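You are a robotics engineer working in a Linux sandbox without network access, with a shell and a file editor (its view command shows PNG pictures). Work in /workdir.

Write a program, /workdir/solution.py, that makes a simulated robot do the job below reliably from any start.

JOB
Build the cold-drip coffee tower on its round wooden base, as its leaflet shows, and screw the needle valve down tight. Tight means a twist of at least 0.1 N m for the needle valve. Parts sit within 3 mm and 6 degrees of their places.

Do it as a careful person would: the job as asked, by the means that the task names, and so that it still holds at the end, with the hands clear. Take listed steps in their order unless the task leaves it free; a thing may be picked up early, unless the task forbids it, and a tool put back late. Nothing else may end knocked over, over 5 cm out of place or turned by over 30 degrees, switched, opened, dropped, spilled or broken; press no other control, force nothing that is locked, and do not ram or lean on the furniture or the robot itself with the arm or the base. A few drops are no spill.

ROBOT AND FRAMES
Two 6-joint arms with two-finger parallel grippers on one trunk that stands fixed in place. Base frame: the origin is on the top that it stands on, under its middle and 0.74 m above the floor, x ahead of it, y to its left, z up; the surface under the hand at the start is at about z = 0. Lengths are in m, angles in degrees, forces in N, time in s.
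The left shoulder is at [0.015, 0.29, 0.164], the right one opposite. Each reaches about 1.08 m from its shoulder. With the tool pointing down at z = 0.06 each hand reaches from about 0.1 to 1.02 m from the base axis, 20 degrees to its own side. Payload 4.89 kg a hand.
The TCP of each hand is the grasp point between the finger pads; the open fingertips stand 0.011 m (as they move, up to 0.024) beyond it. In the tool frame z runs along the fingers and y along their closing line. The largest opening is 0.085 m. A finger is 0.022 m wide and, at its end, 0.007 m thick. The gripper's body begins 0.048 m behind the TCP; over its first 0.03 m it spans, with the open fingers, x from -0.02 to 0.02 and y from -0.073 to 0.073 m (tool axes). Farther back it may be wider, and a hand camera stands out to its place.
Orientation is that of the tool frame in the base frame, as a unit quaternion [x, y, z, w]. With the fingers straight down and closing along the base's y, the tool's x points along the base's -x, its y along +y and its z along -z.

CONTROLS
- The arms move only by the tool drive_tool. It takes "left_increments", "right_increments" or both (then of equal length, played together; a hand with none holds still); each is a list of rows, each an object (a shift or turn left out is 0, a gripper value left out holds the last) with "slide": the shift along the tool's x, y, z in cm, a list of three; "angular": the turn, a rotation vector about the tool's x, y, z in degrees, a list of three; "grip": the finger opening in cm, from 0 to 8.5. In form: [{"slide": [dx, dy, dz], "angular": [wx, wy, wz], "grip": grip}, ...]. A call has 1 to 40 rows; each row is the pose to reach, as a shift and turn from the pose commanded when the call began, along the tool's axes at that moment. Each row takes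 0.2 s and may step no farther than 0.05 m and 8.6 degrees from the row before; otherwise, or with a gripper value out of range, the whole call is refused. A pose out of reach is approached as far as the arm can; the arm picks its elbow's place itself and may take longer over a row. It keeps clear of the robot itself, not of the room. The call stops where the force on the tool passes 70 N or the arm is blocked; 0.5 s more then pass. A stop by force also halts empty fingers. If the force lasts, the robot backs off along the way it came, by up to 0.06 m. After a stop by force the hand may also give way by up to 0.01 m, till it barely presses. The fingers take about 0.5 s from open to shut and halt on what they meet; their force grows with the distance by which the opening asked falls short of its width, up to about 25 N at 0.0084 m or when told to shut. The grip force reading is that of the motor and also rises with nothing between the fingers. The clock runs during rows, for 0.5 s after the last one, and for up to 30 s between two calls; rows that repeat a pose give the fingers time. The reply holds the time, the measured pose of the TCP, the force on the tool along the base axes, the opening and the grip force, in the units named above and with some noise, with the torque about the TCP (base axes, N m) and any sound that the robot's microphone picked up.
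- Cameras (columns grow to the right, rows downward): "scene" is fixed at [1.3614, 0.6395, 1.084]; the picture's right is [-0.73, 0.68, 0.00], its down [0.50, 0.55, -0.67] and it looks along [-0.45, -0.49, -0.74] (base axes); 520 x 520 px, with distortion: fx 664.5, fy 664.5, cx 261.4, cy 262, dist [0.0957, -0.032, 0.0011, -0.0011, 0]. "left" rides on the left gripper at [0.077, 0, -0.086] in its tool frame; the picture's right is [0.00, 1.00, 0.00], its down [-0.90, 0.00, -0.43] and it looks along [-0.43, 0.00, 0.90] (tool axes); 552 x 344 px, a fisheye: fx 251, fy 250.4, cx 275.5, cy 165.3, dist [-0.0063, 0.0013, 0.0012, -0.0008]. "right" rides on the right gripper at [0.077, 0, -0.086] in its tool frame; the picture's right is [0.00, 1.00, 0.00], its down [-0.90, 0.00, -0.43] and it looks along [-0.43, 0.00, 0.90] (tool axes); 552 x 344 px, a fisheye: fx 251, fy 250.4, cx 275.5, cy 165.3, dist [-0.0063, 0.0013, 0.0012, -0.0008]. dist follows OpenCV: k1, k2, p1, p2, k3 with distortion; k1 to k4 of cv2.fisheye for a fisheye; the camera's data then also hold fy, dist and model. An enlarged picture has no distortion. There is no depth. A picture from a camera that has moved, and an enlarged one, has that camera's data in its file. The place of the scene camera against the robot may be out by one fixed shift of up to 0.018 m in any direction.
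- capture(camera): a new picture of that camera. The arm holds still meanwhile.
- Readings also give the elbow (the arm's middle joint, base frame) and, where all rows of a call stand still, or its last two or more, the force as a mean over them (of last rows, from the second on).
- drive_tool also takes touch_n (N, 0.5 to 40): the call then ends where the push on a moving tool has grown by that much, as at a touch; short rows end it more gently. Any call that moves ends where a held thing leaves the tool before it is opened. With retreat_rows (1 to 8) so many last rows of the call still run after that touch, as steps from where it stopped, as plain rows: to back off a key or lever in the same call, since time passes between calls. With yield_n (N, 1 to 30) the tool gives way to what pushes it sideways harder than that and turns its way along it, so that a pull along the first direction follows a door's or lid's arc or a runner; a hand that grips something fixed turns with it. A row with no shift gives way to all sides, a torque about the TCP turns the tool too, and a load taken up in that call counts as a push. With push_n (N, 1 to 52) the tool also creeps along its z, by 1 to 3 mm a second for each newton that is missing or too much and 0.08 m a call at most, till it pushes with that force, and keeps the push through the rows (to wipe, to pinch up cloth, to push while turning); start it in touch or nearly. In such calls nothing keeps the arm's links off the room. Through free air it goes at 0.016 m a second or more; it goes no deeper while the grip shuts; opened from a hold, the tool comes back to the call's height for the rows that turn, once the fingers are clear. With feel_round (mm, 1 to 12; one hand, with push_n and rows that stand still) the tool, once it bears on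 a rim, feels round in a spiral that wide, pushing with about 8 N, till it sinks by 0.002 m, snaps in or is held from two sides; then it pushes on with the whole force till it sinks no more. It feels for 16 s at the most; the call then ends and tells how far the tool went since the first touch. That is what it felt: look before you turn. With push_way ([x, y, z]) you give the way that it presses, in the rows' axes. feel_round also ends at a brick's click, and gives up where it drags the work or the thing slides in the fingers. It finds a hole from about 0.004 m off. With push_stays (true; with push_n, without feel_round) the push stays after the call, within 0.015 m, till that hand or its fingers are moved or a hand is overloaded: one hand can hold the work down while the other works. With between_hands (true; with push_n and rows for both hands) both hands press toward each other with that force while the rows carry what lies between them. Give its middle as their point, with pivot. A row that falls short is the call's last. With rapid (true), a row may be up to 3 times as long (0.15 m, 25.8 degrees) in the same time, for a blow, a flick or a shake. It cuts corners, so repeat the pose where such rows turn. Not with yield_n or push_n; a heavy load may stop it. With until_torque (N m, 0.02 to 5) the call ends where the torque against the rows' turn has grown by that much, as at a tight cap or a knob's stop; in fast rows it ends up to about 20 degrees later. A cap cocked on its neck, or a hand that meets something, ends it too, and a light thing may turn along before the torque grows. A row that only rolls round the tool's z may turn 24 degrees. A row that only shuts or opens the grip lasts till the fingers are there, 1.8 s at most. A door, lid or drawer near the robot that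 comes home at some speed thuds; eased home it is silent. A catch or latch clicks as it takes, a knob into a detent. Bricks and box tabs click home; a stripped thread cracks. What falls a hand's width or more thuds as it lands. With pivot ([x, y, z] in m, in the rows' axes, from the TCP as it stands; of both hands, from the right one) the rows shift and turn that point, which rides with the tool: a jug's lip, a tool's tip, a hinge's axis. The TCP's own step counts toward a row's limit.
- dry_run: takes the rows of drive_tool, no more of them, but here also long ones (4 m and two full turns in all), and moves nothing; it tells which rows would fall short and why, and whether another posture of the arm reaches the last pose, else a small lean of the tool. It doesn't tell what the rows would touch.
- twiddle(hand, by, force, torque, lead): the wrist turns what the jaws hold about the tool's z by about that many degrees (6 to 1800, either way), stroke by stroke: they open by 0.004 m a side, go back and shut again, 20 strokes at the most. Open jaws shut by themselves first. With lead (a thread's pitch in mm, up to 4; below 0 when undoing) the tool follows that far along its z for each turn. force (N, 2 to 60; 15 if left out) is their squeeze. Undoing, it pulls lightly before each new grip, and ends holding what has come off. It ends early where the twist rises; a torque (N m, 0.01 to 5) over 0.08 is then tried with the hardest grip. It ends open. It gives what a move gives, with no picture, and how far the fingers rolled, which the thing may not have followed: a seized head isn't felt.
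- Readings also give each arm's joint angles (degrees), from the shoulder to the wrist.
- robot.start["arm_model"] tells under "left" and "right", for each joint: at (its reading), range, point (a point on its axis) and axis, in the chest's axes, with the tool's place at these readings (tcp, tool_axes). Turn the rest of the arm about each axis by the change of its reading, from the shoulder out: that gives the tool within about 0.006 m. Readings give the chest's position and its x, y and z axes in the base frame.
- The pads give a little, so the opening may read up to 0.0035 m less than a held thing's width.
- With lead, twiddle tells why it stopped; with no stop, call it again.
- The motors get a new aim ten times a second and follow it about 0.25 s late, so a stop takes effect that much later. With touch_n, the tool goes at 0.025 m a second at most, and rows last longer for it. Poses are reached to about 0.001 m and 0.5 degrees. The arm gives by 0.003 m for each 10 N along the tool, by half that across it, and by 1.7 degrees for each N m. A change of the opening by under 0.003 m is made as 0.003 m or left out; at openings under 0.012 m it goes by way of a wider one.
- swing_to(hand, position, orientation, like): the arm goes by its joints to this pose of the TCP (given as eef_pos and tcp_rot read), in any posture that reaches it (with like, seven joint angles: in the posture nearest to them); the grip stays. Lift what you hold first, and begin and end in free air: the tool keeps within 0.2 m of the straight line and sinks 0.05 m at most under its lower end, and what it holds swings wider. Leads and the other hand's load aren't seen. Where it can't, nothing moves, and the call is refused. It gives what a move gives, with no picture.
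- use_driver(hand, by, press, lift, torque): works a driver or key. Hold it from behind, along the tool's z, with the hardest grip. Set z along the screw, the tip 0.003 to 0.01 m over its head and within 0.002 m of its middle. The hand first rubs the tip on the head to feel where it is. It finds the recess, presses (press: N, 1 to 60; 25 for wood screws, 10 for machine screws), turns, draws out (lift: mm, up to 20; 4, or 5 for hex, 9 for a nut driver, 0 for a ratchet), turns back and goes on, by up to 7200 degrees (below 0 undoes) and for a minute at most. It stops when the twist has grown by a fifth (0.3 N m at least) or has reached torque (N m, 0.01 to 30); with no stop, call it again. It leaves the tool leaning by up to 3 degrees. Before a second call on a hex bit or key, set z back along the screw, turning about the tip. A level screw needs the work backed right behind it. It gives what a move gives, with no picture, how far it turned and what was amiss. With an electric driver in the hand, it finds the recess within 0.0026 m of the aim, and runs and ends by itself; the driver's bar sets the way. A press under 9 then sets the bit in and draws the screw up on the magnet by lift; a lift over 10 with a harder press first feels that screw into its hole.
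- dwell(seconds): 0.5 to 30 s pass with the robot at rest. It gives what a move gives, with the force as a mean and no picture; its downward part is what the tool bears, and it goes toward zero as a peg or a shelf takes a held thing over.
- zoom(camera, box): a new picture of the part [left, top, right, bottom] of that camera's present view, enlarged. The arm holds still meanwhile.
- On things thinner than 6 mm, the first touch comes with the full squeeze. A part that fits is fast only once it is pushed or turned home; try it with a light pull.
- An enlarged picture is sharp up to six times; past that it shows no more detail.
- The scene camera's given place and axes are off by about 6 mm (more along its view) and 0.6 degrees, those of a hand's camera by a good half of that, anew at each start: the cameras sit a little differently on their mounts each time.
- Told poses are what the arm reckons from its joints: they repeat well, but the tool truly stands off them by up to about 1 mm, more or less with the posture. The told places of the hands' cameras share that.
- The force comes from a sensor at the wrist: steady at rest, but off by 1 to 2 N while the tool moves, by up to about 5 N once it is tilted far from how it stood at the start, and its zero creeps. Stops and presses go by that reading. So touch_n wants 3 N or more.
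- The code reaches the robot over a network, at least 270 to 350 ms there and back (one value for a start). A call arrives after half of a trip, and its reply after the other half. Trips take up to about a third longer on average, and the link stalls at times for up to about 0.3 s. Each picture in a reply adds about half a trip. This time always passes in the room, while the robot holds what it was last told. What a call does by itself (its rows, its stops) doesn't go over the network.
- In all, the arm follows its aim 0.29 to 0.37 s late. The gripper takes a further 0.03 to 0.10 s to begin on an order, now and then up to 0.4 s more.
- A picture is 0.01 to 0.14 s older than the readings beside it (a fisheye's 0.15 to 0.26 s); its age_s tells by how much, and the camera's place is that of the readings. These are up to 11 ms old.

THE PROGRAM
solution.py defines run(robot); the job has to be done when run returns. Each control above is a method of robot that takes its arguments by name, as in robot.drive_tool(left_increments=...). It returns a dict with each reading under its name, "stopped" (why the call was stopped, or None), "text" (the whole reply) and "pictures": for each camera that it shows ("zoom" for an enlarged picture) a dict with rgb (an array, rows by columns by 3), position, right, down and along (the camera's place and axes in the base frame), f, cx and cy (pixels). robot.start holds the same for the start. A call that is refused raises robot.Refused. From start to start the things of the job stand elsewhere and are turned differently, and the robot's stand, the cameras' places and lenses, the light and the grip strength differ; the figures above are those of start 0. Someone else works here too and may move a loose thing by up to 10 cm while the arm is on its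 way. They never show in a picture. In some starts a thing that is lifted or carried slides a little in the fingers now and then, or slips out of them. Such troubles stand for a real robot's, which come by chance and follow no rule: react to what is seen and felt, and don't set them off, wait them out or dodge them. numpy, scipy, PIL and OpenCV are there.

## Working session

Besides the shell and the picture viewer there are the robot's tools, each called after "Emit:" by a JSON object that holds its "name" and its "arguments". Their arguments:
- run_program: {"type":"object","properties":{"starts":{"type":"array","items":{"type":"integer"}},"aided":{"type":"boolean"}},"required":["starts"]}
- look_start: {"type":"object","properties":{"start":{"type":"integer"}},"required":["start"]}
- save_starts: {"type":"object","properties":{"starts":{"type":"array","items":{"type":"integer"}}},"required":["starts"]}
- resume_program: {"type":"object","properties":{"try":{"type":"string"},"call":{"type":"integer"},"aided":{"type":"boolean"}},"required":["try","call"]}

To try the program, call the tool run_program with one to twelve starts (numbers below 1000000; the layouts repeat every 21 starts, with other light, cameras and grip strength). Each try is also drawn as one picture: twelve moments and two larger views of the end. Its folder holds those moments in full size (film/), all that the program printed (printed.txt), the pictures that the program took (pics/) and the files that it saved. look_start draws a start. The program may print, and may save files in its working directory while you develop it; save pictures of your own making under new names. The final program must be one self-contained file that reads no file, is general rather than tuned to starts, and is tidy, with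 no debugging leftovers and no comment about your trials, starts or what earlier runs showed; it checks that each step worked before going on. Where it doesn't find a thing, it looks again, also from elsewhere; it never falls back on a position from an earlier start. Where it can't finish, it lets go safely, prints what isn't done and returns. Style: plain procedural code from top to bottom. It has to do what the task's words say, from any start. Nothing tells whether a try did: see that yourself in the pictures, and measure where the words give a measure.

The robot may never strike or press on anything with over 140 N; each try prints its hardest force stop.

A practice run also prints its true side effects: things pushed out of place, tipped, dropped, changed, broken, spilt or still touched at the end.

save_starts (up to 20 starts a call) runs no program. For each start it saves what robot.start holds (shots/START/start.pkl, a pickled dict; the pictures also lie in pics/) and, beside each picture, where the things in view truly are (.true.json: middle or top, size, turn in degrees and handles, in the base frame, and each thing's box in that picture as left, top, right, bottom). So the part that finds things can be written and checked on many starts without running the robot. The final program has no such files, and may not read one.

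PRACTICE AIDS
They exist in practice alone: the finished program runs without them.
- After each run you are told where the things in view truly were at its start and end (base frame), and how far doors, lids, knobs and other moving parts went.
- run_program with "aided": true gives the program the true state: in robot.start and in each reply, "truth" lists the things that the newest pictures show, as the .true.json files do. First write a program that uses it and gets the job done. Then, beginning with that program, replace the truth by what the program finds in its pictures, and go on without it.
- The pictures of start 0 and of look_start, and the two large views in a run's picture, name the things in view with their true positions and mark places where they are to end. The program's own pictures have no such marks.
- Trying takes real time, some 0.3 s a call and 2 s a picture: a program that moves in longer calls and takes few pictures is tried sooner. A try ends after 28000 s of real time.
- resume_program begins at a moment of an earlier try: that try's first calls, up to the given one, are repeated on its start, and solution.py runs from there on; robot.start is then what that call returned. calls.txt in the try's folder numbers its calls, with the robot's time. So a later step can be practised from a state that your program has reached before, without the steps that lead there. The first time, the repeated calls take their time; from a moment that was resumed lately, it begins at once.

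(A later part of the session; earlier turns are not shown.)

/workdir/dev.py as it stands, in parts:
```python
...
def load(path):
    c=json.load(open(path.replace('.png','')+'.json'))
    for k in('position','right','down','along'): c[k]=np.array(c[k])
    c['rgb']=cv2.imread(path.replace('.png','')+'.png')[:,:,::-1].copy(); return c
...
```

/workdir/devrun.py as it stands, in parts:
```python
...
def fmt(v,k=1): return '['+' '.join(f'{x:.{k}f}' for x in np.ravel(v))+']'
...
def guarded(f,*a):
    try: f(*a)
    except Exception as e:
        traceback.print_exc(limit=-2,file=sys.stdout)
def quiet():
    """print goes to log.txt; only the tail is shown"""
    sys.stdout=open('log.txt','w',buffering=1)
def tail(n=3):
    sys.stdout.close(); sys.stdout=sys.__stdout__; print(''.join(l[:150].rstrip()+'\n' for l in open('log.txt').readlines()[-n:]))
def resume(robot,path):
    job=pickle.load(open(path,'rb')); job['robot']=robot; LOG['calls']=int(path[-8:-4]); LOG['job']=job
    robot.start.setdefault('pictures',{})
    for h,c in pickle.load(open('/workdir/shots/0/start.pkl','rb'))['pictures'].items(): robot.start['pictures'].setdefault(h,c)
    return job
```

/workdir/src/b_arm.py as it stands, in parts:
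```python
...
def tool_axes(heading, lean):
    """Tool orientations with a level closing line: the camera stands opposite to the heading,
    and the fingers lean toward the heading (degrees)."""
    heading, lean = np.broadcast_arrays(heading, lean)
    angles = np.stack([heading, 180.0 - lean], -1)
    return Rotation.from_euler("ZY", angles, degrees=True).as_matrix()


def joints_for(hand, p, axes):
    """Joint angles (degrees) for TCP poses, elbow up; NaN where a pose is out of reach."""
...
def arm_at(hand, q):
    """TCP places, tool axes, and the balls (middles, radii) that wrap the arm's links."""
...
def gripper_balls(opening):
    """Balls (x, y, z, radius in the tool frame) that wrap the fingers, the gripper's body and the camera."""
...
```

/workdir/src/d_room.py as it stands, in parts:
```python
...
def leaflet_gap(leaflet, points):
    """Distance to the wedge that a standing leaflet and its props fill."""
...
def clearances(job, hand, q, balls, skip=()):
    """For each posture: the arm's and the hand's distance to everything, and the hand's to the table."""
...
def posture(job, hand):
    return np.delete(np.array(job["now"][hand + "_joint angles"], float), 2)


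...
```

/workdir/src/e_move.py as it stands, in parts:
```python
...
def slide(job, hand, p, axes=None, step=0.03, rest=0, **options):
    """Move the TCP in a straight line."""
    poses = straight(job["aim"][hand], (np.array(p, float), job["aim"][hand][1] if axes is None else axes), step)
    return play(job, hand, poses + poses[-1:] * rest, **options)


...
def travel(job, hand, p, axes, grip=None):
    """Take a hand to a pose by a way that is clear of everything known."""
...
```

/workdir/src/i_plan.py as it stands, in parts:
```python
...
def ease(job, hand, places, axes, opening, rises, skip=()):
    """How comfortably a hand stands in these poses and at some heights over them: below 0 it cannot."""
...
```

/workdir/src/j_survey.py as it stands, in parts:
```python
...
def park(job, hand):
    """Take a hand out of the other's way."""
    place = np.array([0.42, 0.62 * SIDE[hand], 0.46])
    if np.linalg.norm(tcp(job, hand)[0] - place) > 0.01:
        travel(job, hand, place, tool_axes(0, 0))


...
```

```bash
cd /workdir; for n in 9 2 4 6 7; do echo == $n; head -12 runs/013_start$n/log.txt | cut -c1-150; done; echo; tail -22 runs/013_start7/log.txt | cut -c1-170
```

```text
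== 9
plan surveyed
   @call 42 t 71.5
[-3.5 1.6 -3.4 -12.8 -1.8 2.9] [3.2 -0.9 0.6 4.7 -0.9 2.4]
  001 cal base agree 0.00 view 0.00 d=[0.0 0.0 0.0] rot=[0.0 0.0 0.0] at [760.5 187.8 0.0]
  002 cal base agree 0.00 view 0.00 d=[0.0 0.0 0.0] rot=[0.0 0.0 0.0] at [760.5 187.8 0.0]
  003 cal base agree 0.55 view 1.00 d=[0.5 0.1 1.6] rot=[0.0 0.0 -0.5] at [761.0 187.9 1.6]
  004 cal base agree 0.60 view 1.00 d=[0.1 -0.4 0.4] rot=[0.0 0.0 -0.7] at [760.6 187.4 0.4]
  005 cal base agree 0.57 view 1.00 d=[0.2 -0.9 1.4] rot=[0.0 0.0 -0.5] at [760.7 186.9 1.4]
  006 cal base agree 0.61 view 1.00 d=[-0.5 -0.0 -0.5] rot=[0.0 0.0 -0.5] at [759.9 187.8 -0.5]
[-2.2 1.9 -3.6 -12.5 -5.1 3.8] [4.2 -0.6 0.5 5.0 -1.8 1.5]
plan carafe None
   @call 51 t 131.3
== 2
plan surveyed
   @call 42 t 76.2
[2.4 1.3 -0.6 -1.2 1.5 -6.7] [-0.9 0.5 2.6 -3.6 1.0 6.3]
  001 cal base agree 0.56 view 1.00 d=[1.5 0.4 2.4] rot=[0.0 0.0 0.9] at [828.1 -33.3 2.4]
  002 cal base agree 0.61 view 1.00 d=[0.6 0.8 0.7] rot=[0.0 0.0 0.8] at [827.2 -32.8 0.7]
  003 cal base agree 0.59 view 1.00 d=[0.0 -0.5 2.2] rot=[0.0 0.0 1.0] at [826.6 -34.1 2.2]
  004 cal base agree 0.59 view 1.00 d=[0.1 -1.1 1.8] rot=[0.0 0.0 0.3] at [826.7 -34.8 1.8]
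  005 cal base agree 0.61 view 1.00 d=[-0.3 -0.2 0.6] rot=[0.0 0.0 0.6] at [826.3 -33.8 0.6]
  006 cal base agree 0.59 view 1.00 d=[-0.2 -0.2 0.9] rot=[0.0 0.0 0.5] at [826.4 -33.8 0.9]
[2.2 -0.4 0.3 -3.8 1.9 -6.9] [-1.0 0.4 3.1 -3.3 1.5 5.7]
plan carafe merit=0.995 hand=right turn=240 opening=0.06 lift=0.035 lean=-5 shallow=0 taking=0.999 setting=1
   @call 55 t 148.2
== 4
plan surveyed
   @call 42 t 69.9
[2.4 -0.8 0.1 -5.7 -5.6 -7.4] [-1.1 0.2 -0.7 -0.9 2.0 -2.9]
  001 cal base agree 0.55 view 1.00 d=[-0.1 0.9 1.9] rot=[0.0 0.0 -0.4] at [826.4 24.6 1.9]
  002 cal base agree 0.57 view 1.00 d=[-1.1 -0.1 0.9] rot=[0.0 0.0 -0.3] at [825.4 23.6 0.9]
  003 cal base agree 0.55 view 1.00 d=[-0.3 0.1 0.8] rot=[0.0 0.0 -0.2] at [826.2 23.8 0.8]
  004 cal base agree 0.52 view 1.00 d=[0.8 -0.6 1.1] rot=[0.0 0.0 -0.1] at [827.2 23.1 1.1]
  005 cal base agree 0.58 view 1.00 d=[0.8 -0.6 1.1] rot=[0.0 0.0 -0.4] at [827.2 23.2 1.1]
  006 cal base agree 0.55 view 1.00 d=[1.0 -0.7 0.9] rot=[0.0 0.0 -0.4] at [827.5 23.1 0.9]
[1.0 -0.7 0.5 -5.4 -2.7 -7.0] [-1.2 0.2 -0.4 -0.8 2.0 -2.8]
plan carafe merit=0.575 hand=right turn=260 opening=0.06 lift=0.035 lean=-10 shallow=0 taking=0.59 setting=0.999
   @call 55 t 140.0
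== 6
plan surveyed
   @call 42 t 77.5
[-0.0 0.9 4.3 -1.6 4.6 -1.9] [2.4 -0.9 6.9 -5.8 -1.8 2.5]
  001 cal base agree 0.55 view 1.00 d=[1.2 0.1 1.3] rot=[0.0 0.0 -0.3] at [800.9 -32.8 1.3]
  002 cal base agree 0.59 view 1.00 d=[0.6 0.1 0.1] rot=[0.0 0.0 -0.1] at [800.3 -32.8 0.1]
  003 cal base agree 0.61 view 1.00 d=[0.8 0.1 0.4] rot=[0.0 0.0 -0.2] at [800.5 -32.8 0.4]
  004 cal base agree 0.57 view 1.00 d=[-0.9 -0.1 0.4] rot=[0.0 0.0 -0.2] at [798.8 -32.9 0.4]
  005 cal base agree 0.59 view 1.00 d=[-0.4 -0.1 0.6] rot=[0.0 0.0 -0.3] at [799.2 -33.0 0.6]
  006 cal base agree 0.57 view 1.00 d=[-0.7 -0.3 0.4] rot=[0.0 0.0 -0.3] at [798.9 -33.1 0.4]
[1.1 1.6 4.2 -0.4 2.6 -2.3] [2.2 -1.0 7.4 -5.7 -1.7 2.8]
plan carafe merit=0.867 hand=right turn=260 opening=0.06 lift=0.035 lean=-10 shallow=0 taking=0.888 setting=1
   @call 55 t 147.3
== 7
plan surveyed
   @call 42 t 70.6
[0.2 -1.4 -0.9 -0.2 6.1 -4.7] [-0.9 -2.3 -4.9 0.4 -1.3 5.2]
  001 cal base agree 0.56 view 1.00 d=[-0.3 -0.7 -0.9] rot=[0.0 0.0 -0.1] at [820.2 -11.2 -0.9]
  002 cal base agree 0.57 view 1.00 d=[-0.2 -1.4 -0.9] rot=[0.0 0.0 -0.0] at [820.2 -11.8 -0.9]
  003 cal base agree 0.60 view 1.00 d=[0.4 -0.5 -1.0] rot=[0.0 0.0 -0.0] at [820.9 -11.0 -1.0]
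  004 cal base agree 0.58 view 1.00 d=[-0.7 1.2 -0.9] rot=[0.0 0.0 0.0] at [819.7 -9.3 -0.9]
  005 cal base agree 0.62 view 1.00 d=[0.0 0.8 -0.8] rot=[0.0 0.0 -0.1] at [820.5 -9.7 -0.8]
  006 cal base agree 0.58 view 1.00 d=[-0.3 0.5 -0.8] rot=[0.0 0.0 -0.0] at [820.2 -10.0 -0.8]
[1.2 -1.5 -1.2 -0.6 4.3 -5.7] [-0.7 -1.4 -5.1 2.1 -2.0 5.1]
plan carafe merit=0.978 hand=right turn=250 opening=0.06 lift=0.035 lean=-5 shallow=0 taking=0.982 setting=1
   @call 55 t 141.0

plan surveyed
   @call 42 t 70.6
[0.2 -1.4 -0.9 -0.2 6.1 -4.7] [-0.9 -2.3 -4.9 0.4 -1.3 5.2]
  001 cal base agree 0.56 view 1.00 d=[-0.3 -0.7 -0.9] rot=[0.0 0.0 -0.1] at [820.2 -11.2 -0.9]
  002 cal base agree 0.57 view 1.00 d=[-0.2 -1.4 -0.9] rot=[0.0 0.0 -0.0] at [820.2 -11.8 -0.9]
  003 cal base agree 0.60 view 1.00 d=[0.4 -0.5 -1.0] rot=[0.0 0.0 -0.0] at [820.9 -11.0 -1.0]
  004 cal base agree 0.58 view 1.00 d=[-0.7 1.2 -0.9] rot=[0.0 0.0 0.0] at [819.7 -9.3 -0.9]
  005 cal base agree 0.62 view 1.00 d=[0.0 0.8 -0.8] rot=[0.0 0.0 -0.1] at [820.5 -9.7 -0.8]
  006 cal base agree 0.58 view 1.00 d=[-0.3 0.5 -0.8] rot=[0.0 0.0 -0.0] at [820.2 -10.0 -0.8]
[1.2 -1.5 -1.2 -0.6 4.3 -5.7] [-0.7 -1.4 -5.1 2.1 -2.0 5.1]
plan carafe merit=0.978 hand=right turn=250 opening=0.06 lift=0.035 lean=-5 shallow=0 taking=0.982 setting=1
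   @call 55 t 141.0
  007 look carafe agree 0.01 view 1.00 d=[0.2 -0.9 0.0] rot=[0.0 0.0 0.0] at [737.6 158.8 0.0]
Traceback (most recent call last):
  File "solution.py", line 5, in go
    learn_mounts(job,low); print(fmt(job['mount']['left']*1000),fmt(job['mount']['right']*1000)); build(job)
                                                                                                  ~~~~~^^^^^
  File "/workdir/src/k_act.py", line 157, in build
    raise Trouble("not taken")
devjob.Trouble: not taken
```

```bash
cd /workdir; grep -v "drive l  z\|drive r  z" runs/013_start8/log.txt | cut -c1-140
```

```text
plan surveyed
   @call 42 t 71.9
[2.1 -2.8 1.2 -0.7 1.3 4.4] [-4.3 1.7 0.6 -3.1 -1.7 0.2]
  001 cal base agree 0.00 view 0.00 d=[0.0 0.0 0.0] rot=[0.0 0.0 0.0] at [859.8 177.5 0.0]
  002 cal base agree 0.00 view 0.00 d=[0.0 0.0 0.0] rot=[0.0 0.0 0.0] at [859.8 177.5 0.0]
  003 cal base agree 0.00 view 0.00 d=[0.0 0.0 0.0] rot=[0.0 0.0 0.0] at [859.8 177.5 0.0]
  004 cal base agree 0.57 view 1.00 d=[0.5 1.0 2.1] rot=[0.0 0.0 0.1] at [860.3 178.5 2.1]
  005 cal base agree 0.61 view 1.00 d=[-0.2 0.1 1.0] rot=[0.0 0.0 -0.2] at [859.6 177.6 1.0]
  006 cal base agree 0.59 view 1.00 d=[0.3 -0.5 2.1] rot=[0.0 0.0 -0.0] at [860.1 176.9 2.1]
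[2.6 -3.1 1.9 -0.9 0.5 4.1] [-4.8 1.9 0.5 -3.0 -0.9 1.0]
plan carafe merit=0.995 hand=left turn=310 opening=0.06 lift=0.035 lean=-5 shallow=0 taking=0.999 setting=1
   @call 49 t 125.0
  007 look carafe agree 0.64 view 1.00 d=[-0.9 1.1 -0.6] rot=[0.0 0.0 0.0] at [793.8 317.4 -0.6]
      53 drive l touch_n z=78.8 F=[-0.7 0.0 0.9] M=[-0.01 -0.11 -0.01] w=60.4 g=0 
  008 hold carafe agree 0.67 view 0.91 d=[1.0 0.2 -0.5] rot=[-0.5 -0.4 -0.0] at [860.6 177.7 33.5]
  009 seat base agree 0.56 view 0.61 d=[-0.3 0.7 0.2] rot=[0.0 0.0 -0.5] at [859.5 178.2 0.2]
      61 drive l touch_n z=95.3 F=[-1.5 0.7 2.4] M=[-0.05 -0.07 -0.01] w=45.9 g=28 
  short [-0.1 0.0 -1.2] merit=1 turn=350 short=0
  010 done carafe agree 0.71 view 1.00 d=[0.0 -0.4 -1.3] rot=[-0.3 -0.2 0.0] at [859.5 177.7 15.7]
plan funnel merit=0.984 hand=left turn=250 opening=0.068 lift=0.035 lean=-5 shallow=0 taking=0.988 setting=1
   @call 64 t 154.2
  011 look funnel agree 0.80 view 1.00 d=[-0.8 1.6 0.6] rot=[0.0 0.0 0.0] at [935.0 305.3 0.6]
      68 drive l touch_n z=26.6 F=[-0.2 0.0 -0.2] M=[0.00 -0.02 0.01] w=68.3 g=0 
  012 hold funnel agree 0.74 view 0.96 d=[-0.0 0.0 0.2] rot=[0.1 -0.3 -0.0] at [858.8 178.0 103.0]
  013 seat carafe agree 0.73 view 0.49 d=[0.2 -0.0 -1.4] rot=[0.0 0.0 0.0] at [859.7 178.1 15.6]
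      76 drive l touch_n z=108.0 F=[-0.8 0.6 3.7] M=[0.03 0.04 0.01] w=54.1 g=28 
  short [-0.9 0.2 -0.8] merit=1 turn=350 short=0
  014 done funnel agree 0.79 view 1.00 d=[-0.7 0.0 -0.5] rot=[0.2 -0.5 -0.0] at [859.0 178.2 81.5]
plan post merit=0.99 hand=left turn=230 opening=0.029 lift=0.055 lean=-5 shallow=0 taking=0.999 setting=0.994
   @call 79 t 177.5
  015 look post agree 0.58 view 0.96 d=[0.6 1.7 -0.4] rot=[0.0 0.0 0.0] at [727.6 2.5 12.6]
      83 drive l touch_n z=117.2 F=[-0.8 -0.8 0.6] M=[0.11 -0.11 0.01] w=28.7 g=0 
  016 hold post agree 0.72 view 0.87 d=[-0.4 0.1 -0.1] rot=[-0.0 -0.0 -0.0] at [912.9 179.9 34.3]
  017 seat base agree 0.54 view 0.52 d=[0.4 0.1 0.4] rot=[0.0 0.0 -0.2] at [859.9 178.3 0.4]
      91 drive l touch_n z=123.1 F=[-0.7 -0.1 -0.2] M=[0.01 -0.09 0.00] w=14.9 g=29 stopped in row 7 (left hand): the force on the tool chan
      92 drive l touch_n z=115.6 F=[-0.1 0.4 0.5] M=[-0.06 -0.04 0.01] w=14.9 g=29 stopped in row 8 (left hand): the force on the tool chang
  short [0.3 0.2 0.5] merit=0.995 turn=350 short=0
  018 done post agree 0.70 view 0.92 d=[0.7 0.5 -0.2] rot=[-0.1 -0.3 0.0] at [914.7 179.6 10.3]
plan post merit=0.978 hand=left turn=300 opening=0.029 lift=0.055 lean=-5 shallow=0 taking=0.981 setting=0.999
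   @call 95 t 203.9
  019 look post agree 0.58 view 0.95 d=[0.0 1.1 -0.8] rot=[0.0 0.0 0.0] at [680.0 42.9 12.2]
      99 drive l touch_n z=117.9 F=[-0.4 0.3 0.9] M=[-0.06 -0.06 0.01] w=28.4 g=0 
  020 hold post agree 0.66 view 0.91 d=[0.9 1.0 -1.0] rot=[0.1 0.1 0.0] at [833.9 132.2 33.1]
  021 seat base agree 0.60 view 0.60 d=[-0.5 -0.3 0.3] rot=[0.0 0.0 0.4] at [859.4 177.9 0.3]
      107 drive l touch_n z=116.4 F=[-1.0 0.0 4.2] M=[0.00 0.01 0.02] w=14.9 g=29 
  short [-0.0 0.0 -0.1] merit=1 turn=10 short=0
  022 done post agree 0.74 view 0.92 d=[-0.2 -0.9 -0.0] rot=[-0.0 -0.1 -0.0] at [833.3 129.7 10.5]
plan post merit=0.995 hand=left turn=300 opening=0.029 lift=0.055 lean=-5 shallow=0 taking=1 setting=0.999
   @call 110 t 229.5
  023 look post agree 0.65 view 0.95 d=[0.3 1.4 -0.8] rot=[0.0 0.0 0.0] at [681.2 0.9 12.2]
      114 drive l touch_n z=118.1 F=[-0.5 -0.3 0.5] M=[0.03 -0.07 0.00] w=29.7 g=0 
  024 hold post agree 0.66 view 0.89 d=[0.5 0.6 -0.6] rot=[0.1 0.4 0.0] at [831.0 224.9 33.5]
  025 seat base agree 0.53 view 0.46 d=[-0.1 -0.2 0.5] rot=[0.0 0.0 -0.1] at [859.3 177.7 0.5]
      122 drive l touch_n z=116.2 F=[-0.8 0.3 0.6] M=[-0.05 -0.10 0.00] w=14.9 g=29 stopped in row 11 (left hand): the force on the tool cha
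  short [-0.3 0.2 -0.2] merit=1 turn=20 short=0
  026 done post agree 0.75 view 0.93 d=[-0.2 0.4 -0.5] rot=[0.0 0.0 -0.0] at [831.1 224.2 10.0]
plan ring merit=0.986 hand=left turn=10 opening=0.0615 lift=0.035 lean=-5 shallow=0 taking=0.99 setting=0.99
   @call 125 t 254.4
  027 seat post agree 0.67 view 0.72 d=[0.9 -0.3 -0.1] rot=[0.0 0.0 0.0] at [914.8 178.8 10.4]
  028 seat post agree 0.73 view 0.91 d=[-0.5 -1.2 0.1] rot=[0.0 0.0 0.0] at [833.0 129.4 10.6]
  029 seat post agree 0.60 view 1.00 d=[-0.0 0.5 0.3] rot=[0.0 0.0 0.0] at [831.3 224.3 10.8]
  030 look ring agree 0.68 view 0.87 d=[-1.9 0.4 0.7] rot=[0.0 0.0 0.1] at [922.1 505.5 0.7]
      133 drive l touch_n z=24.5 F=[-0.5 0.6 1.3] M=[-0.06 -0.06 0.03] w=62.0 g=0 
  031 hold ring agree 0.70 view 0.75 d=[0.7 1.2 1.1] rot=[-0.1 0.3 -0.0] at [860.0 178.6 139.3]
  032 seat post agree 0.00 view 0.00 d=[0.0 0.0 0.0] rot=[0.0 0.0 0.0] at [914.8 178.8 10.5]
  033 seat post agree 0.00 view 0.00 d=[0.0 0.0 0.0] rot=[0.0 0.0 0.0] at [833.0 129.4 10.5]
  034 seat post agree 0.74 view 0.12 d=[-0.0 0.2 0.0] rot=[0.0 0.0 0.0] at [831.3 224.5 10.5]
      143 drive l touch_n z=139.4 F=[-1.0 0.9 1.7] M=[-0.08 -0.19 0.02] w=47.2 g=28 stopped in row 11 (left hand): the force on the tool cha
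  short [0.5 -0.0 0.7] merit=1 turn=0 short=0
  035 done ring agree 0.73 view 0.84 d=[-0.5 -0.3 0.7] rot=[-0.2 -0.1 -0.2] at [859.2 177.2 115.7]
plan chamber merit=0.988 hand=left turn=30 opening=0.069 lift=0.035 lean=-5 shallow=0 taking=1 setting=0.992
   @call 146 t 283.9
  036 look chamber agree 0.59 view 1.00 d=[-0.9 0.0 0.2] rot=[0.0 0.0 0.0] at [729.4 419.0 0.2]
      150 drive l touch_n z=65.9 F=[0.5 0.8 1.3] M=[-0.12 0.06 0.04] w=69.6 g=0 
  037 hold chamber agree 0.58 view 0.95 d=[0.1 0.6 0.0] rot=[-0.1 0.8 -0.0] at [858.9 178.0 148.6]
  038 seat ring agree 0.65 view 0.55 d=[-0.1 -0.3 0.7] rot=[0.0 0.0 0.2] at [859.6 177.1 115.7]
      158 drive l touch_n z=173.9 F=[-0.1 -0.2 0.9] M=[0.03 -0.03 0.01] w=54.8 g=28 stopped in row 23 (left hand): the force on the tool cha
  short [-0.5 -0.4 0.0] merit=0.992 turn=20 short=0
  039 done chamber agree 0.63 view 0.92 d=[-0.4 -0.3 0.3] rot=[0.2 -0.5 0.0] at [859.2 176.9 107.3]
plan filter merit=0.744 hand=left turn=50 opening=0.0266 lift=0.035 lean=-5 shallow=0 taking=1 setting=0.747
   @call 161 t 310.8
  040 look filter agree 0.73 view 1.00 d=[-0.2 0.3 0.3] rot=[0.0 0.0 0.0] at [714.7 183.3 0.3]
      165 drive l touch_n z=66.4 F=[-1.0 -0.3 1.0] M=[0.05 -0.14 0.03] w=26.7 g=0 
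  041 hold filter agree 0.65 view 0.81 d=[1.1 0.7 0.4] rot=[0.2 -0.3 0.0] at [860.5 178.7 186.7]
  042 seat chamber agree 0.60 view 0.77 d=[-0.5 -0.5 0.1] rot=[0.0 0.0 0.0] at [859.1 176.6 107.1]
      173 drive l touch_n z=189.4 F=[-0.6 0.9 0.2] M=[-0.10 -0.09 0.02] w=12.9 g=29 
  short [0.3 0.5 13.9] merit=0.746 turn=80 short=0.014
  043 done filter agree 0.70 view 0.80 d=[0.6 -0.4 3.1] rot=[0.1 0.1 0.0] at [859.7 176.2 112.6]
plan sieve merit=0.0745 hand=left turn=130 opening=0.026 lift=0.035 lean=-30 shallow=1 taking=0.125 setting=1
   @call 176 t 342.0
  044 look sieve agree 0.63 view 0.74 d=[-0.1 3.2 0.6] rot=[0.0 0.0 0.0] at [892.0 -80.7 0.6]
      180 drive l touch_n z=39.6 F=[0.5 -0.4 1.1] M=[0.14 0.13 0.02] w=25.7 g=0 
  045 hold sieve agree 0.77 view 0.77 d=[0.8 0.5 0.8] rot=[2.3 2.6 0.1] at [859.8 178.5 187.8]
  046 seat chamber agree 0.00 view 0.00 d=[0.0 0.0 0.0] rot=[0.0 0.0 0.0] at [859.1 176.6 107.0]
      188 drive l touch_n z=206.0 F=[1.0 0.2 0.1] M=[0.01 0.04 -0.02] w=12.9 g=29 stopped in row 8 (left hand): the force on the tool change
  short [0.1 0.2 -0.2] merit=0.999 turn=10 short=0
  047 done sieve agree 0.67 view 0.77 d=[-0.5 1.1 -0.5] rot=[3.1 0.7 0.0] at [858.7 177.7 167.5]
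plan post merit=0.946 hand=left turn=70 opening=0.029 lift=0.055 lean=-15 shallow=0 taking=0.99 setting=1
   @call 191 t 366.0
  048 look post agree 0.58 view 1.00 d=[1.2 2.0 -0.0] rot=[0.0 0.0 0.0] at [685.1 -125.3 13.0]
      195 drive l touch_n z=117.4 F=[0.6 0.1 1.0] M=[0.04 0.08 0.00] w=28.7 g=0 
  049 hold post agree 0.70 view 0.89 d=[1.0 -0.3 -0.3] rot=[-0.2 -0.0 -0.0] at [914.5 179.2 148.5]
  050 seat ring agree 0.65 view 0.40 d=[0.3 0.3 0.2] rot=[0.0 0.0 0.1] at [859.9 177.4 115.2]
      203 drive l touch_n z=230.8 F=[0.4 -0.1 1.2] M=[0.03 -0.01 0.02] w=14.9 g=28 stopped in row 11 (left hand): the force on the tool chan
  short [0.4 0.4 0.4] merit=0.994 turn=50 short=0
  051 done post agree 0.65 view 1.00 d=[0.6 -0.1 0.2] rot=[-0.3 -0.1 -0.0] at [914.4 178.7 125.7]
plan post merit=0.988 hand=left turn=60 opening=0.029 lift=0.055 lean=-5 shallow=0 taking=0.992 setting=0.999
   @call 206 t 392.0
  052 look post agree 0.62 view 0.96 d=[1.0 1.7 -0.3] rot=[0.0 0.0 0.0] at [683.9 -83.3 12.7]
      210 drive l touch_n z=117.6 F=[-0.8 0.7 0.7] M=[-0.09 -0.11 0.03] w=28.4 g=0 
  053 hold post agree 0.68 view 0.88 d=[0.5 -0.9 -0.4] rot=[-0.4 -0.2 0.0] at [833.5 129.7 148.3]
  054 seat ring agree 0.56 view 0.36 d=[0.1 -0.3 0.1] rot=[0.0 0.0 0.5] at [860.0 177.1 115.1]
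      218 drive l touch_n z=230.9 F=[-0.3 -0.2 1.3] M=[0.01 -0.02 0.02] w=14.9 g=28 stopped in row 11 (left hand): the force on the tool cha
  short [-0.8 -0.2 0.2] merit=0.999 turn=20 short=0
  055 done post agree 0.73 view 0.92 d=[-0.8 -0.4 0.3] rot=[-0.2 -0.0 -0.0] at [833.8 129.0 125.8]
plan post merit=0.974 hand=left turn=310 opening=0.029 lift=0.055 lean=-5 shallow=0 taking=0.977 setting=0.999
   @call 221 t 417.6
  056 look post agree 0.65 view 0.96 d=[0.2 1.8 -0.7] rot=[0.0 0.0 0.0] at [682.2 -40.9 12.3]
      225 drive l touch_n z=117.1 F=[-0.3 0.2 1.3] M=[-0.06 -0.05 0.02] w=28.4 g=0 
  057 hold post agree 0.63 view 0.91 d=[0.0 0.2 -0.2] rot=[0.1 0.2 -0.0] at [830.9 224.5 148.6]
  058 seat ring agree 0.55 view 0.35 d=[-0.7 0.2 0.5] rot=[0.0 0.0 0.1] at [859.3 177.2 115.5]
      233 drive l touch_n z=230.0 F=[-0.2 0.2 1.6] M=[-0.04 -0.06 0.02] w=14.9 g=29 stopped in row 11 (left hand): the force on the tool cha
  short [-0.4 0.3 0.1] merit=1 turn=20 short=0
  059 done post agree 0.69 view 0.92 d=[-0.1 1.0 -0.1] rot=[0.0 -0.0 0.0] at [830.5 224.0 125.4]
plan ring merit=0.961 hand=left turn=290 opening=0.0615 lift=0.035 lean=-10 shallow=0 taking=0.988 setting=0.985
   @call 236 t 444.7
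  060 seat post agree 0.66 view 0.92 d=[0.9 0.2 0.5] rot=[0.0 0.0 0.0] at [914.7 178.9 126.0]
  061 seat post agree 0.70 view 1.00 d=[-0.9 0.0 0.6] rot=[0.0 0.0 0.0] at [833.7 129.4 126.1]
  062 seat post agree 0.73 view 0.91 d=[0.5 0.7 0.6] rot=[0.0 0.0 0.0] at [831.2 223.8 126.1]
  063 look ring agree 0.59 view 0.90 d=[-1.9 0.7 0.4] rot=[0.0 0.0 -0.5] at [754.2 536.7 0.4]
      244 drive l touch_n z=24.9 F=[-0.6 -0.3 1.1] M=[-0.01 -0.09 -0.01] w=62.0 g=0 
  064 hold ring agree 0.66 view 0.76 d=[0.2 2.9 0.0] rot=[0.3 -0.0 0.9] at [860.1 180.6 254.0]
  065 seat post agree 0.73 view 0.31 d=[1.1 -0.4 -0.0] rot=[0.0 0.0 0.0] at [915.8 178.5 125.5]
  066 seat post agree 0.00 view 0.00 d=[0.0 0.0 0.0] rot=[0.0 0.0 0.0] at [833.7 129.4 125.5]
  067 seat post agree 0.00 view 0.00 d=[0.0 0.0 0.0] rot=[0.0 0.0 0.0] at [831.2 223.8 125.5]
      254 drive l touch_n z=255.0 F=[0.4 0.1 1.9] M=[0.07 0.11 0.03] w=47.5 g=29 stopped in row 11 (left hand): the force on the tool change
  short [-0.1 0.3 0.5] merit=0.972 turn=120 short=0
  068 done ring agree 0.72 view 0.87 d=[-0.5 0.3 0.9] rot=[0.0 -0.1 0.3] at [859.8 177.5 230.9]
plan finial merit=0.0698 hand=left turn=110 opening=0.032 lift=0.035 lean=-25 shallow=0 taking=0.0762 setting=0.248
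   @call 257 t 482.7
  069 look finial agree 0.75 view 1.00 d=[0.7 2.4 0.5] rot=[0.0 0.0 0.0] at [800.2 -151.5 0.5]
      261 drive l touch_n z=37.3 F=[0.5 -0.2 0.7] M=[0.11 0.08 0.02] w=32.0 g=0 
  070 hold finial agree 0.64 view 0.82 d=[1.0 0.6 0.5] rot=[0.4 0.1 0.1] at [913.8 179.1 264.2]
  071 seat ring agree 0.65 view 0.42 d=[-0.3 0.7 0.6] rot=[0.0 0.0 0.4] at [859.9 178.0 230.6]
      269 drive l touch_n z=278.3 F=[1.1 -0.7 0.8] M=[0.17 0.10 0.03] w=17.5 g=29 stopped in row 11 (left hand): the force on the tool chang
  short [-0.2 -0.3 1.3] merit=0.0597 turn=20 short=0
  072 done finial agree 0.81 view 1.00 d=[0.4 -0.2 1.7] rot=[0.5 0.3 -0.0] at [914.3 179.5 241.7]
plan finial None
   @call 272 t 509.8
Traceback (most recent call last):
  File "solution.py", line 5, in go
    learn_mounts(job,low); print(fmt(job['mount']['left']*1000),fmt(job['mount']['right']*1000)); build(job)
                                                                                                  ~~~~~^^^^^
  File "/workdir/src/k_act.py", line 149, in build
    raise Trouble("no plan")
devjob.Trouble: no plan
```

```bash
cd /workdir; grep -rh "leant" runs/*/printed.txt runs/*/calls.txt 2>/dev/null | cut -c1-420 | head; cat > tmp/r1.py <<'E'
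from devvis import *
import sys,glob
def world(n):
    f=sorted(glob.glob(f'runs/*_start{n}/job0042.pkl'))
    if f: job=pickle.load(open(f[-1],'rb'))
    else:
        M,th,rack,L=pickle.load(open(f'tmp/found{n}.pkl','rb')); job=dict(held={'left':None,'right':None},things=th,leaflets=L,blocks=[rack])
    PARK=np.insert(joints_for('left',np.array([0.42,0.62,0.46]),tool_axes(0,0))[0],2,0)
    job['now']={'left_joint angles':PARK,'right_joint angles':PARK}
    return job
if __name__=='__main__':
  for n in map(int,sys.argv[1:]):
    job=world(n); print(n,[ (l['foot'][:2].round(3).tolist()) for l in job['leaflets']]); th=job['things']; job['things']=[]; job['blocks']=[]
    H,L=[a.ravel() for a in np.meshgrid(np.arange(0,360,10.),np.arange(-70,71,5.))]; A=tool_axes(H,L)
    for z in (0.015,0.05,0.10,0.13):
        row=[]
        for y in np.arange(-0.5,0.71,0.1):
            lo,hi=0.7,1.2
            while hi-lo>0.004:
                x=(lo+hi)/2; P=np.array([x,y,z])-A[:,:,2]*0.02
                ok=any((ease(job,h,P,A,0.03,(0,))>0).any() for h in SIDE)
                lo,hi=(x,hi) if ok else (lo,x)
            row.append(lo)
        print(z,' '.join(f'{v:.3f}' for v in row))
E
./py tmp/r1.py 2 9 8
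```

```text
t=19.5 right p=[ 0.9707 -0.2806  0.1042] err [ 0.7 -0.6  4.2] mm [ 0.15 -0.24 -0.07] F=[-1.4, -2.0, 0.5] M=[0.21, -0.12, 0.17] w=0.0852 gf=0.0 q=[0.4, 53.0, 0.0, 66.9, 160.1, 90.2, 0.5] stop=None extra=["right joints allow a turn about the tool's z of", 'the right forearm leant on something, up to 25 N']
[0.399, -0.411, 0.4202] ['the right forearm leant on something, up to 25 N']
t=21.5 right p=[ 0.9718 -0.2802  0.1011] err [ 1.8 -0.2 11.1] mm [ 0.15 -0.6  -0.07] F=[-1.4, -1.9, 0.7] M=[0.18, -0.09, 0.17] w=0.0852 gf=0.1 q=[0.4, 53.4, 0.0, 67.0, 161.0, 90.2, 0.5] stop=None extra=["right joints allow a turn about the tool's z of", 'the right forearm leant on something, up to 50 N', 'hardest press of base, trunk or arm so far']
[0.4009, -0.411, 0.417] ['the right forearm leant on something, up to 50 N', 'hardest press of base, trunk or arm so far: 50 N']
t=24.5 right p=[ 0.9791 -0.2798  0.1129] err [ 9.1  0.2 32.9] mm [ 0.15 -1.47 -0.07] F=[-1.3, -1.6, -0.1] M=[0.14, -0.16, 0.13] w=0.0852 gf=0.0 q=[0.5, 53.5, 0.0, 65.3, 160.1, 90.3, 0.5] stop=stopped in row 4 (right hand): the arm was blocked (forearm on something outside); the commanded pose is now the measured one extra=["right joints allow a turn about the tool's z of", 'the right forearm leant on something, up to
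[0.4011, -0.41, 0.4171] ['the right forearm leant on something, up to 80 N', 'hardest press of base, trunk or arm so far: 80 N', 'stops so far: 1', 'stopped in row 4 (right hand): the arm was blocked (forearm on something outside); the commanded pose is now the measured one']
above t=32.1 l p=[0.9116 0.1077 0.1321] e=[ 0.1 -0.2  2.1] [ 0.1 -0.1  0.3] F=[-1.2, -0.6, -0.4] M=[0.08, -0.16, 0.02] w=0.0803 gf=0.1 ['the left upper arm leant on something, up to 13 N']
down t=34.4 l p=[0.9121 0.1076 0.0703] e=[ 0.6 -0.3  0.3] [0.1 0.  0.2] F=[-0.3, -0.3, -0.7] M=[0.05, -0.04, 0.02] w=0.08 gf=0.1 ['the left upper arm leant on something, up to 13 N']
shut t=36.5 l p=[0.9121 0.1075 0.0707] e=[ 0.6 -0.4  0.7] [ 0.1 -0.1  0.3] F=[-1.2, -0.6, -0.1] M=[0.1, -0.14, 0.02] w=0.0548 gf=24.3 ['the left upper arm leant on something, up to 9 N']
lift t=38.3 l p=[0.9117 0.1081 0.1304] e=[0.2 0.2 0.4] [ 0.1 -0.1  0.2] F=[-0.5, -0.3, -1.5] M=[0.04, -0.07, 0.0] w=0.0548 gf=24.8 ['the left upper arm leant on something, up to 7 N']
2 [[0.596, -0.3], [0.596, 0.655], [0.585, -0.72], [0.498, 0.192]]
0.015 0.985 0.985 0.981 0.962 0.927 0.946 0.997 1.028 1.028 0.985 0.973 0.950 0.899
0.05 1.024 1.028 1.024 1.005 0.973 0.977 1.020 1.052 1.048 1.028 1.020 1.001 0.966
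0.1 1.071 1.071 1.067 1.048 1.020 1.005 1.048 1.075 1.083 1.071 1.067 1.052 1.020
0.13 1.087 1.091 1.087 1.067 1.040 1.020 1.059 1.087 1.095 1.091 1.087 1.067 1.048
9 [[0.595, -0.1], [0.475, 0.338], [0.485, -0.569], [0.597, 0.852]]
0.015 1.048 1.055 1.052 1.036 1.001 0.962 1.009 1.040 1.052 1.055 1.048 1.028 0.962
0.05 1.067 1.075 1.071 1.055 1.020 0.985 1.028 1.055 1.067 1.071 1.067 1.048 0.981
0.1 1.091 1.098 1.095 1.079 1.048 1.012 1.052 1.075 1.091 1.091 1.087 1.067 1.020
0.13 1.098 1.106 1.102 1.087 1.059 1.024 1.059 1.083 1.098 1.102 1.098 1.079 1.040
8 [[0.493, 0.368], [0.597, -0.097], [0.484, -0.569], [0.598, 0.853]]
0.015 1.048 1.055 1.052 1.036 1.001 0.946 0.997 1.028 1.048 1.055 1.048 1.028 0.958
0.05 1.067 1.075 1.071 1.055 1.020 0.977 1.020 1.052 1.071 1.075 1.071 1.052 0.989
0.1 1.091 1.098 1.095 1.079 1.048 1.005 1.048 1.075 1.095 1.098 1.095 1.075 1.020
0.13 1.098 1.106 1.102 1.087 1.059 1.020 1.059 1.087 1.102 1.106 1.102 1.087 1.044
```

```bash
cd /workdir; cat > tmp/e1.py <<'E'
from devrun import *
SEG=dict(upper=(0,10,0.062),elbow=(10,16,0.058),fore=(16,44,0.04),wrist=(44,52,0.042))
def gaps(job,h,q):
    _,_,links,radii=arm_at(h,q); G_=np.array([leaflet_gap(l,links)-radii for l in job['leaflets']])
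    return np.array([G_[:,:,a:b].min((0,2)) for a,b,_ in SEG.values()]).T, G_.min(2).argmin(0)
def configs(job,seed):
    rng=np.random.default_rng(seed); out={}; Z=np.arange(0.34,0.125,-0.002)
    for _ in range(3000):
        h=rng.choice(list(SIDE)); x,y=rng.uniform(0.7,1.1),rng.uniform(-0.45,0.5); A=tool_axes(rng.uniform(-60,60),rng.uniform(0,85))
        q=joints_for(h,np.c_[x+0*Z,y+0*Z,Z],np.repeat(A[None],len(Z),0))
        ok=~np.isnan(q).any(1)
        if not ok.all(): continue
        g,w=gaps(job,h,q); m=g.min(1)
        if m[0]<0.035 or m[-1]>-0.014: continue
        a,n,t=clearances(job,h,q,gripper_balls(0.085))
        if n.min()<0.02: continue
        k=np.argmax(m<0); key=(h,list(SEG)[g[k].argmin()],w[k])
        out.setdefault(key,[]).append((x,y,A,Z,m))
    return out
def go(robot):
    job=resume(robot,'/workdir/runs/013_start2/job0042.pkl'); job['aim']={h:tcp(job,h) for h in SIDE}
    C=configs(job,0)
    for key,L in sorted(C.items()):
        h=key[0]; park(job,OTHER[h])
        for x,y,A,Z,m in L[:3]:
            try: travel(job,h,np.array([x,y,Z[np.argmax(m<0.03)]]),A)
            except Trouble: print('no way'); continue
            for c in np.arange(0.008,-0.0141,-0.0015):
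                r=slide(job,h,np.array([x,y,Z[np.argmax(m<c)]]),step=0.006)
                hit=[l for l in r['text'].split('\n') if 'leant' in l]
                if hit: break
            q=joints_for(h,*tcp(job,h)); g,w=gaps(job,h,q); g2,_=gaps(job,h,posture(job,h))
            print('RES',key,fmt([x,y],2),f'c={c*1000:.1f}','ik',fmt(g*1000),'read',fmt(g2*1000),hit,fmt(q,0))
            slide(job,h,np.array([x,y,Z[0]]))
if __name__=='__main__':
    job=pickle.load(open('runs/013_start2/job0042.pkl','rb')); print({k:len(v) for k,v in configs(job,0).items()})
E
./py tmp/e1.py
cat > solution.py <<'E'
import sys; sys.path[:0]=['/workdir','/workdir/tmp']
from e1 import *
def run(robot):
    quiet(); guarded(go,robot); tail()
E
```

```text
{(np.str_('left'), 'fore', np.int64(1)): 46, (np.str_('right'), 'wrist', np.int64(0)): 43, (np.str_('right'), 'fore', np.int64(0)): 100, (np.str_('left'), 'fore', np.int64(3)): 35, (np.str_('right'), 'fore', np.int64(2)): 16, (np.str_('left'), 'wrist', np.int64(1)): 42, (np.str_('left'), 'wrist', np.int64(3)): 30, (np.str_('right'), 'wrist', np.int64(2)): 8, (np.str_('right'), 'wrist', np.int64(3)): 11, (np.str_('left'), 'wrist', np.int64(0)): 2}
```

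Emit:
{"name": "resume_program", "arguments": {"try": "013_start2", "call": 42, "aided": true}}

```text
start 2: the program ran to its end; ended at 173 s after 51 calls; force stops 0; side effects: none; picture: runs/014_start2/film.png
truly, at the start (base frame, m): tower base middle [0.826, -0.033, 0.01], turned 89.0 degrees; tower post middle [0.733, -0.193, 0.07], turned 90.0 degrees; tower post middle [0.687, -0.319, 0.07], turned 90.0 degrees; tower post middle [0.687, -0.277, 0.07], turned 90.0 degrees; tower post middle [0.687, -0.235, 0.07], turned 90.0 degrees; tower post middle [0.687, -0.193, 0.07], turned 90.0 degrees; tower post middle [0.687, -0.151, 0.07], turned 90.0 degrees; brass finial middle [0.954, -0.31, 0.013], turned 90.0 degrees; brass finial middle [0.717, -0.025, 0.013], turned -33.0 degrees; brass finial middle [0.912, -0.147, 0.013], turned 102.0 degrees; tower ring middle [0.915, 0.307, 0.01], turned -94.0 degrees; tower ring middle [0.734, 0.327, 0.01], turned 89.0 degrees; small carafe middle [0.728, 0.16, 0.036], turned 86.0 degrees; drip funnel middle [0.952, 0.176, 0.009], turned -66.0 degrees; amber coffee chamber middle [0.858, 0.147, 0.033], turned 82.0 degrees; stemmed filter middle [0.854, -0.181, 0.027], turned -59.0 degrees
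truly, at the end (base frame, m): tower base middle [0.826, -0.033, 0.01], turned 89.0 degrees; tower post middle [0.733, -0.193, 0.07], turned 90.0 degrees; tower post middle [0.687, -0.319, 0.07], turned 90.0 degrees; tower post middle [0.687, -0.277, 0.07], turned 90.0 degrees; tower post middle [0.687, -0.235, 0.07], turned 90.0 degrees; tower post middle [0.687, -0.193, 0.07], turned 90.0 degrees; tower post middle [0.687, -0.151, 0.07], turned 90.0 degrees; brass finial middle [0.954, -0.31, 0.013], turned 90.0 degrees; brass finial middle [0.717, -0.025, 0.013], turned -33.0 degrees; brass finial middle [0.912, -0.147, 0.013], turned 102.0 degrees; tower ring middle [0.915, 0.307, 0.01], turned -94.0 degrees; tower ring middle [0.734, 0.327, 0.01], turned 89.0 degrees; small carafe middle [0.728, 0.16, 0.036], turned 86.0 degrees; drip funnel middle [0.952, 0.176, 0.009], turned -66.0 degrees; amber coffee chamber middle [0.858, 0.147, 0.033], turned 82.0 degrees; stemmed filter middle [0.854, -0.181, 0.027], turned -59.0 degrees
Refused: row 1 steps farther than a row can; nothing moved
```

```bash
cd /workdir; cut -c1-220 runs/014_start2/log.txt | tail -20; cat runs/014_start2/calls.txt | tail -12 | cut -c1-200
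```

```text
      81 drive l  z=302.8 F=[0.7 0.6 -1.5] M=[0.16 -0.09 0.02] w=85.2 g=0 hardest press of base, trunk or arm so far: 80 N | stops so far: 1
      82 drive l  z=302.8 F=[0.7 0.6 -1.8] M=[0.20 -0.12 0.03] w=85.2 g=0 hardest press of base, trunk or arm so far: 80 N | stops so far: 1
      83 drive l  z=302.8 F=[0.6 0.8 -1.7] M=[0.16 -0.12 0.01] w=85.2 g=0 hardest press of base, trunk or arm so far: 80 N | stops so far: 1
      84 drive l  z=302.8 F=[0.9 0.8 -1.7] M=[0.15 -0.09 0.03] w=85.2 g=0 hardest press of base, trunk or arm so far: 80 N | stops so far: 1
      85 drive l  z=302.8 F=[0.6 0.9 -1.8] M=[0.17 -0.12 0.00] w=85.2 g=0 hardest press of base, trunk or arm so far: 80 N | stops so far: 1
      86 drive l  z=302.8 F=[0.9 0.9 -1.6] M=[0.16 -0.09 0.02] w=85.2 g=0 hardest press of base, trunk or arm so far: 80 N | stops so far: 1
      87 drive l  z=302.8 F=[0.7 0.7 -1.7] M=[0.18 -0.11 0.03] w=85.2 g=0 hardest press of base, trunk or arm so far: 80 N | stops so far: 1
      88 drive l  z=302.8 F=[0.5 1.1 -1.8] M=[0.15 -0.13 -0.03] w=85.2 g=0 hardest press of base, trunk or arm so far: 80 N | stops so far: 1
      89 drive l  z=302.8 F=[0.7 0.9 -1.8] M=[0.16 -0.13 0.00] w=85.2 g=0 hardest press of base, trunk or arm so far: 80 N | stops so far: 1
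      90 drive l  z=302.8 F=[1.0 0.9 -1.9] M=[0.17 -0.11 0.03] w=85.2 g=0 hardest press of base, trunk or arm so far: 80 N | stops so far: 1
      91 drive l  z=302.8 F=[0.7 0.9 -1.6] M=[0.15 -0.10 0.01] w=85.2 g=0 hardest press of base, trunk or arm so far: 80 N | stops so far: 1
RES (np.str_('left'), 'wrist', np.int64(0)) [0.83 0.01] c=-13.0 ik [109.4 87.2 69.3 190.8] read [109.7 87.6 69.7 191.1] [] [18 60 33 129 146 53]
      92 drive l  z=404.7 F=[0.5 -0.3 -2.2] M=[0.28 -0.17 0.09] w=85.2 g=0 hardest press of base, trunk or arm so far: 80 N | stops so far: 1
Traceback (most recent call last):
Refused: row 1 steps farther than a row can; nothing moved
81 158.2 s drive_tool
82 159.4 s drive_tool
83 160.7 s drive_tool
84 161.9 s drive_tool
85 163.1 s drive_tool
86 164.3 s drive_tool
87 165.5 s drive_tool
88 166.7 s drive_tool
89 168.0 s drive_tool
90 169.3 s drive_tool
91 170.5 s drive_tool
92 172.5 s drive_tool
```

```bash
cd /workdir; cut -c1-260 runs/014_start2/log.txt | grep -v "stops so far: 1$" | head -20; cut -c1-260 runs/014_start2/log.txt | head -5;  head -50 runs/014_start2/calls.txt | tail -12
```

```text
      44 drive l  z=242.2 F=[-1.3 3.1 -0.3] M=[-0.20 -0.12 -0.32] w=85.2 g=0 the left upper arm leant on something, up to 9 N
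RES (np.str_('left'), 'fore', np.int64(1)) [1.10 0.45] c=8.0 ik [28.0 31.6 6.8 163.4] read [28.1 31.7 6.8 163.1] ['the left upper arm leant on something, up to 9 N'] [-13 65 38 166 74 -8]
      45 drive l  z=339.6 F=[-1.5 3.2 -0.7] M=[-0.20 -0.18 -0.35] w=85.2 g=0 the left upper arm leant on something, up to 9 N
      47 drive l  z=293.5 F=[-1.5 3.7 -1.0] M=[-0.27 -0.21 -0.40] w=85.2 g=0 the left forearm leant on something, up to 80 N | hardest press of base, trunk or arm so far: 80 N | stops so far: 1 | stopped in row 5 (left hand): the arm was blocked (forearm on so
RES (np.str_('left'), 'fore', np.int64(1)) [0.91 0.30] c=8.0 ik [225.3 244.5 30.8 30.4] read [225.5 244.8 30.8 30.3] ['the left forearm leant on something, up to 80 N'] [-4 36 84 183 77 -7]
RES (np.str_('left'), 'fore', np.int64(1)) [0.98 0.44] c=2.0 ik [99.1 107.8 1.5 62.4] read [99.4 108.1 1.9 62.4] ['the left forearm leant on something, up to 6 N'] [-22 54 61 150 35 -49]
RES (np.str_('left'), 'fore', np.int64(3)) [0.93 0.06] c=0.5 ik [113.7 78.8 1.2 70.8] read [113.2 78.4 0.9 70.7] ['the left forearm leant on something, up to 5 N'] [24 63 53 173 129 23]
RES (np.str_('left'), 'fore', np.int64(3)) [0.93 -0.05] c=-1.0 ik [90.5 67.3 -0.7 76.7] read [90.7 67.5 -0.7 76.4] ['the left forearm leant on something, up to 7 N'] [18 63 58 191 79 -4]
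RES (np.str_('left'), 'fore', np.int64(3)) [1.02 0.42] c=8.0 ik [25.3 26.0 11.2 168.0] read [25.3 26.1 11.2 167.8] ['the left forearm leant on something, up to 48 N'] [2 67 44 169 136 24]
      76 drive l  z=302.8 F=[0.8 0.7 -1.6] M=[0.16 -0.10 0.02] w=85.2 g=0 left hand out of reach, approached as far as the arm can: row 7 (row 7: the arm would meet the robot's body; short by 0.029 m and 1.0 degrees) | hardest press of base, trunk or arm so fa
      77 drive l  z=302.8 F=[0.8 0.8 -1.5] M=[0.14 -0.09 0.02] w=85.2 g=0 left hand out of reach, approached as far as the arm can: row 1 (row 1: the arm would meet the robot's body; short by 0.005 m and 0.0 degrees) | hardest press of base, trunk or arm so fa
RES (np.str_('left'), 'wrist', np.int64(0)) [0.83 0.01] c=-13.0 ik [109.4 87.2 69.3 190.8] read [109.7 87.6 69.7 191.1] [] [18 60 33 129 146 53]
Traceback (most recent call last):
Refused: row 1 steps farther than a row can; nothing moved
      44 drive l  z=242.2 F=[-1.3 3.1 -0.3] M=[-0.20 -0.12 -0.32] w=85.2 g=0 the left upper arm leant on something, up to 9 N
RES (np.str_('left'), 'fore', np.int64(1)) [1.10 0.45] c=8.0 ik [28.0 31.6 6.8 163.4] read [28.1 31.7 6.8 163.1] ['the left upper arm leant on something, up to 9 N'] [-13 65 38 166 74 -8]
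      45 drive l  z=339.6 F=[-1.5 3.2 -0.7] M=[-0.20 -0.18 -0.35] w=85.2 g=0 the left upper arm leant on something, up to 9 N
      47 drive l  z=293.5 F=[-1.5 3.7 -1.0] M=[-0.27 -0.21 -0.40] w=85.2 g=0 the left forearm leant on something, up to 80 N | hardest press of base, trunk or arm so far: 80 N | stops so far: 1 | stopped in row 5 (left hand): the arm was blocked (forearm on so
RES (np.str_('left'), 'fore', np.int64(1)) [0.91 0.30] c=8.0 ik [225.3 244.5 30.8 30.4] read [225.5 244.8 30.8 30.3] ['the left forearm leant on something, up to 80 N'] [-4 36 84 183 77 -7]
39 72.3 s drive_tool
40 72.7 s zoom
41 76.2 s drive_tool
42 76.7 s zoom
43 87.9 s drive_tool
44 90.3 s drive_tool
45 92.3 s drive_tool
46 94.9 s drive_tool
47 97.8 s drive_tool
48 99.3 s drive_tool
49 101.9 s drive_tool
50 104.1 s drive_tool
```

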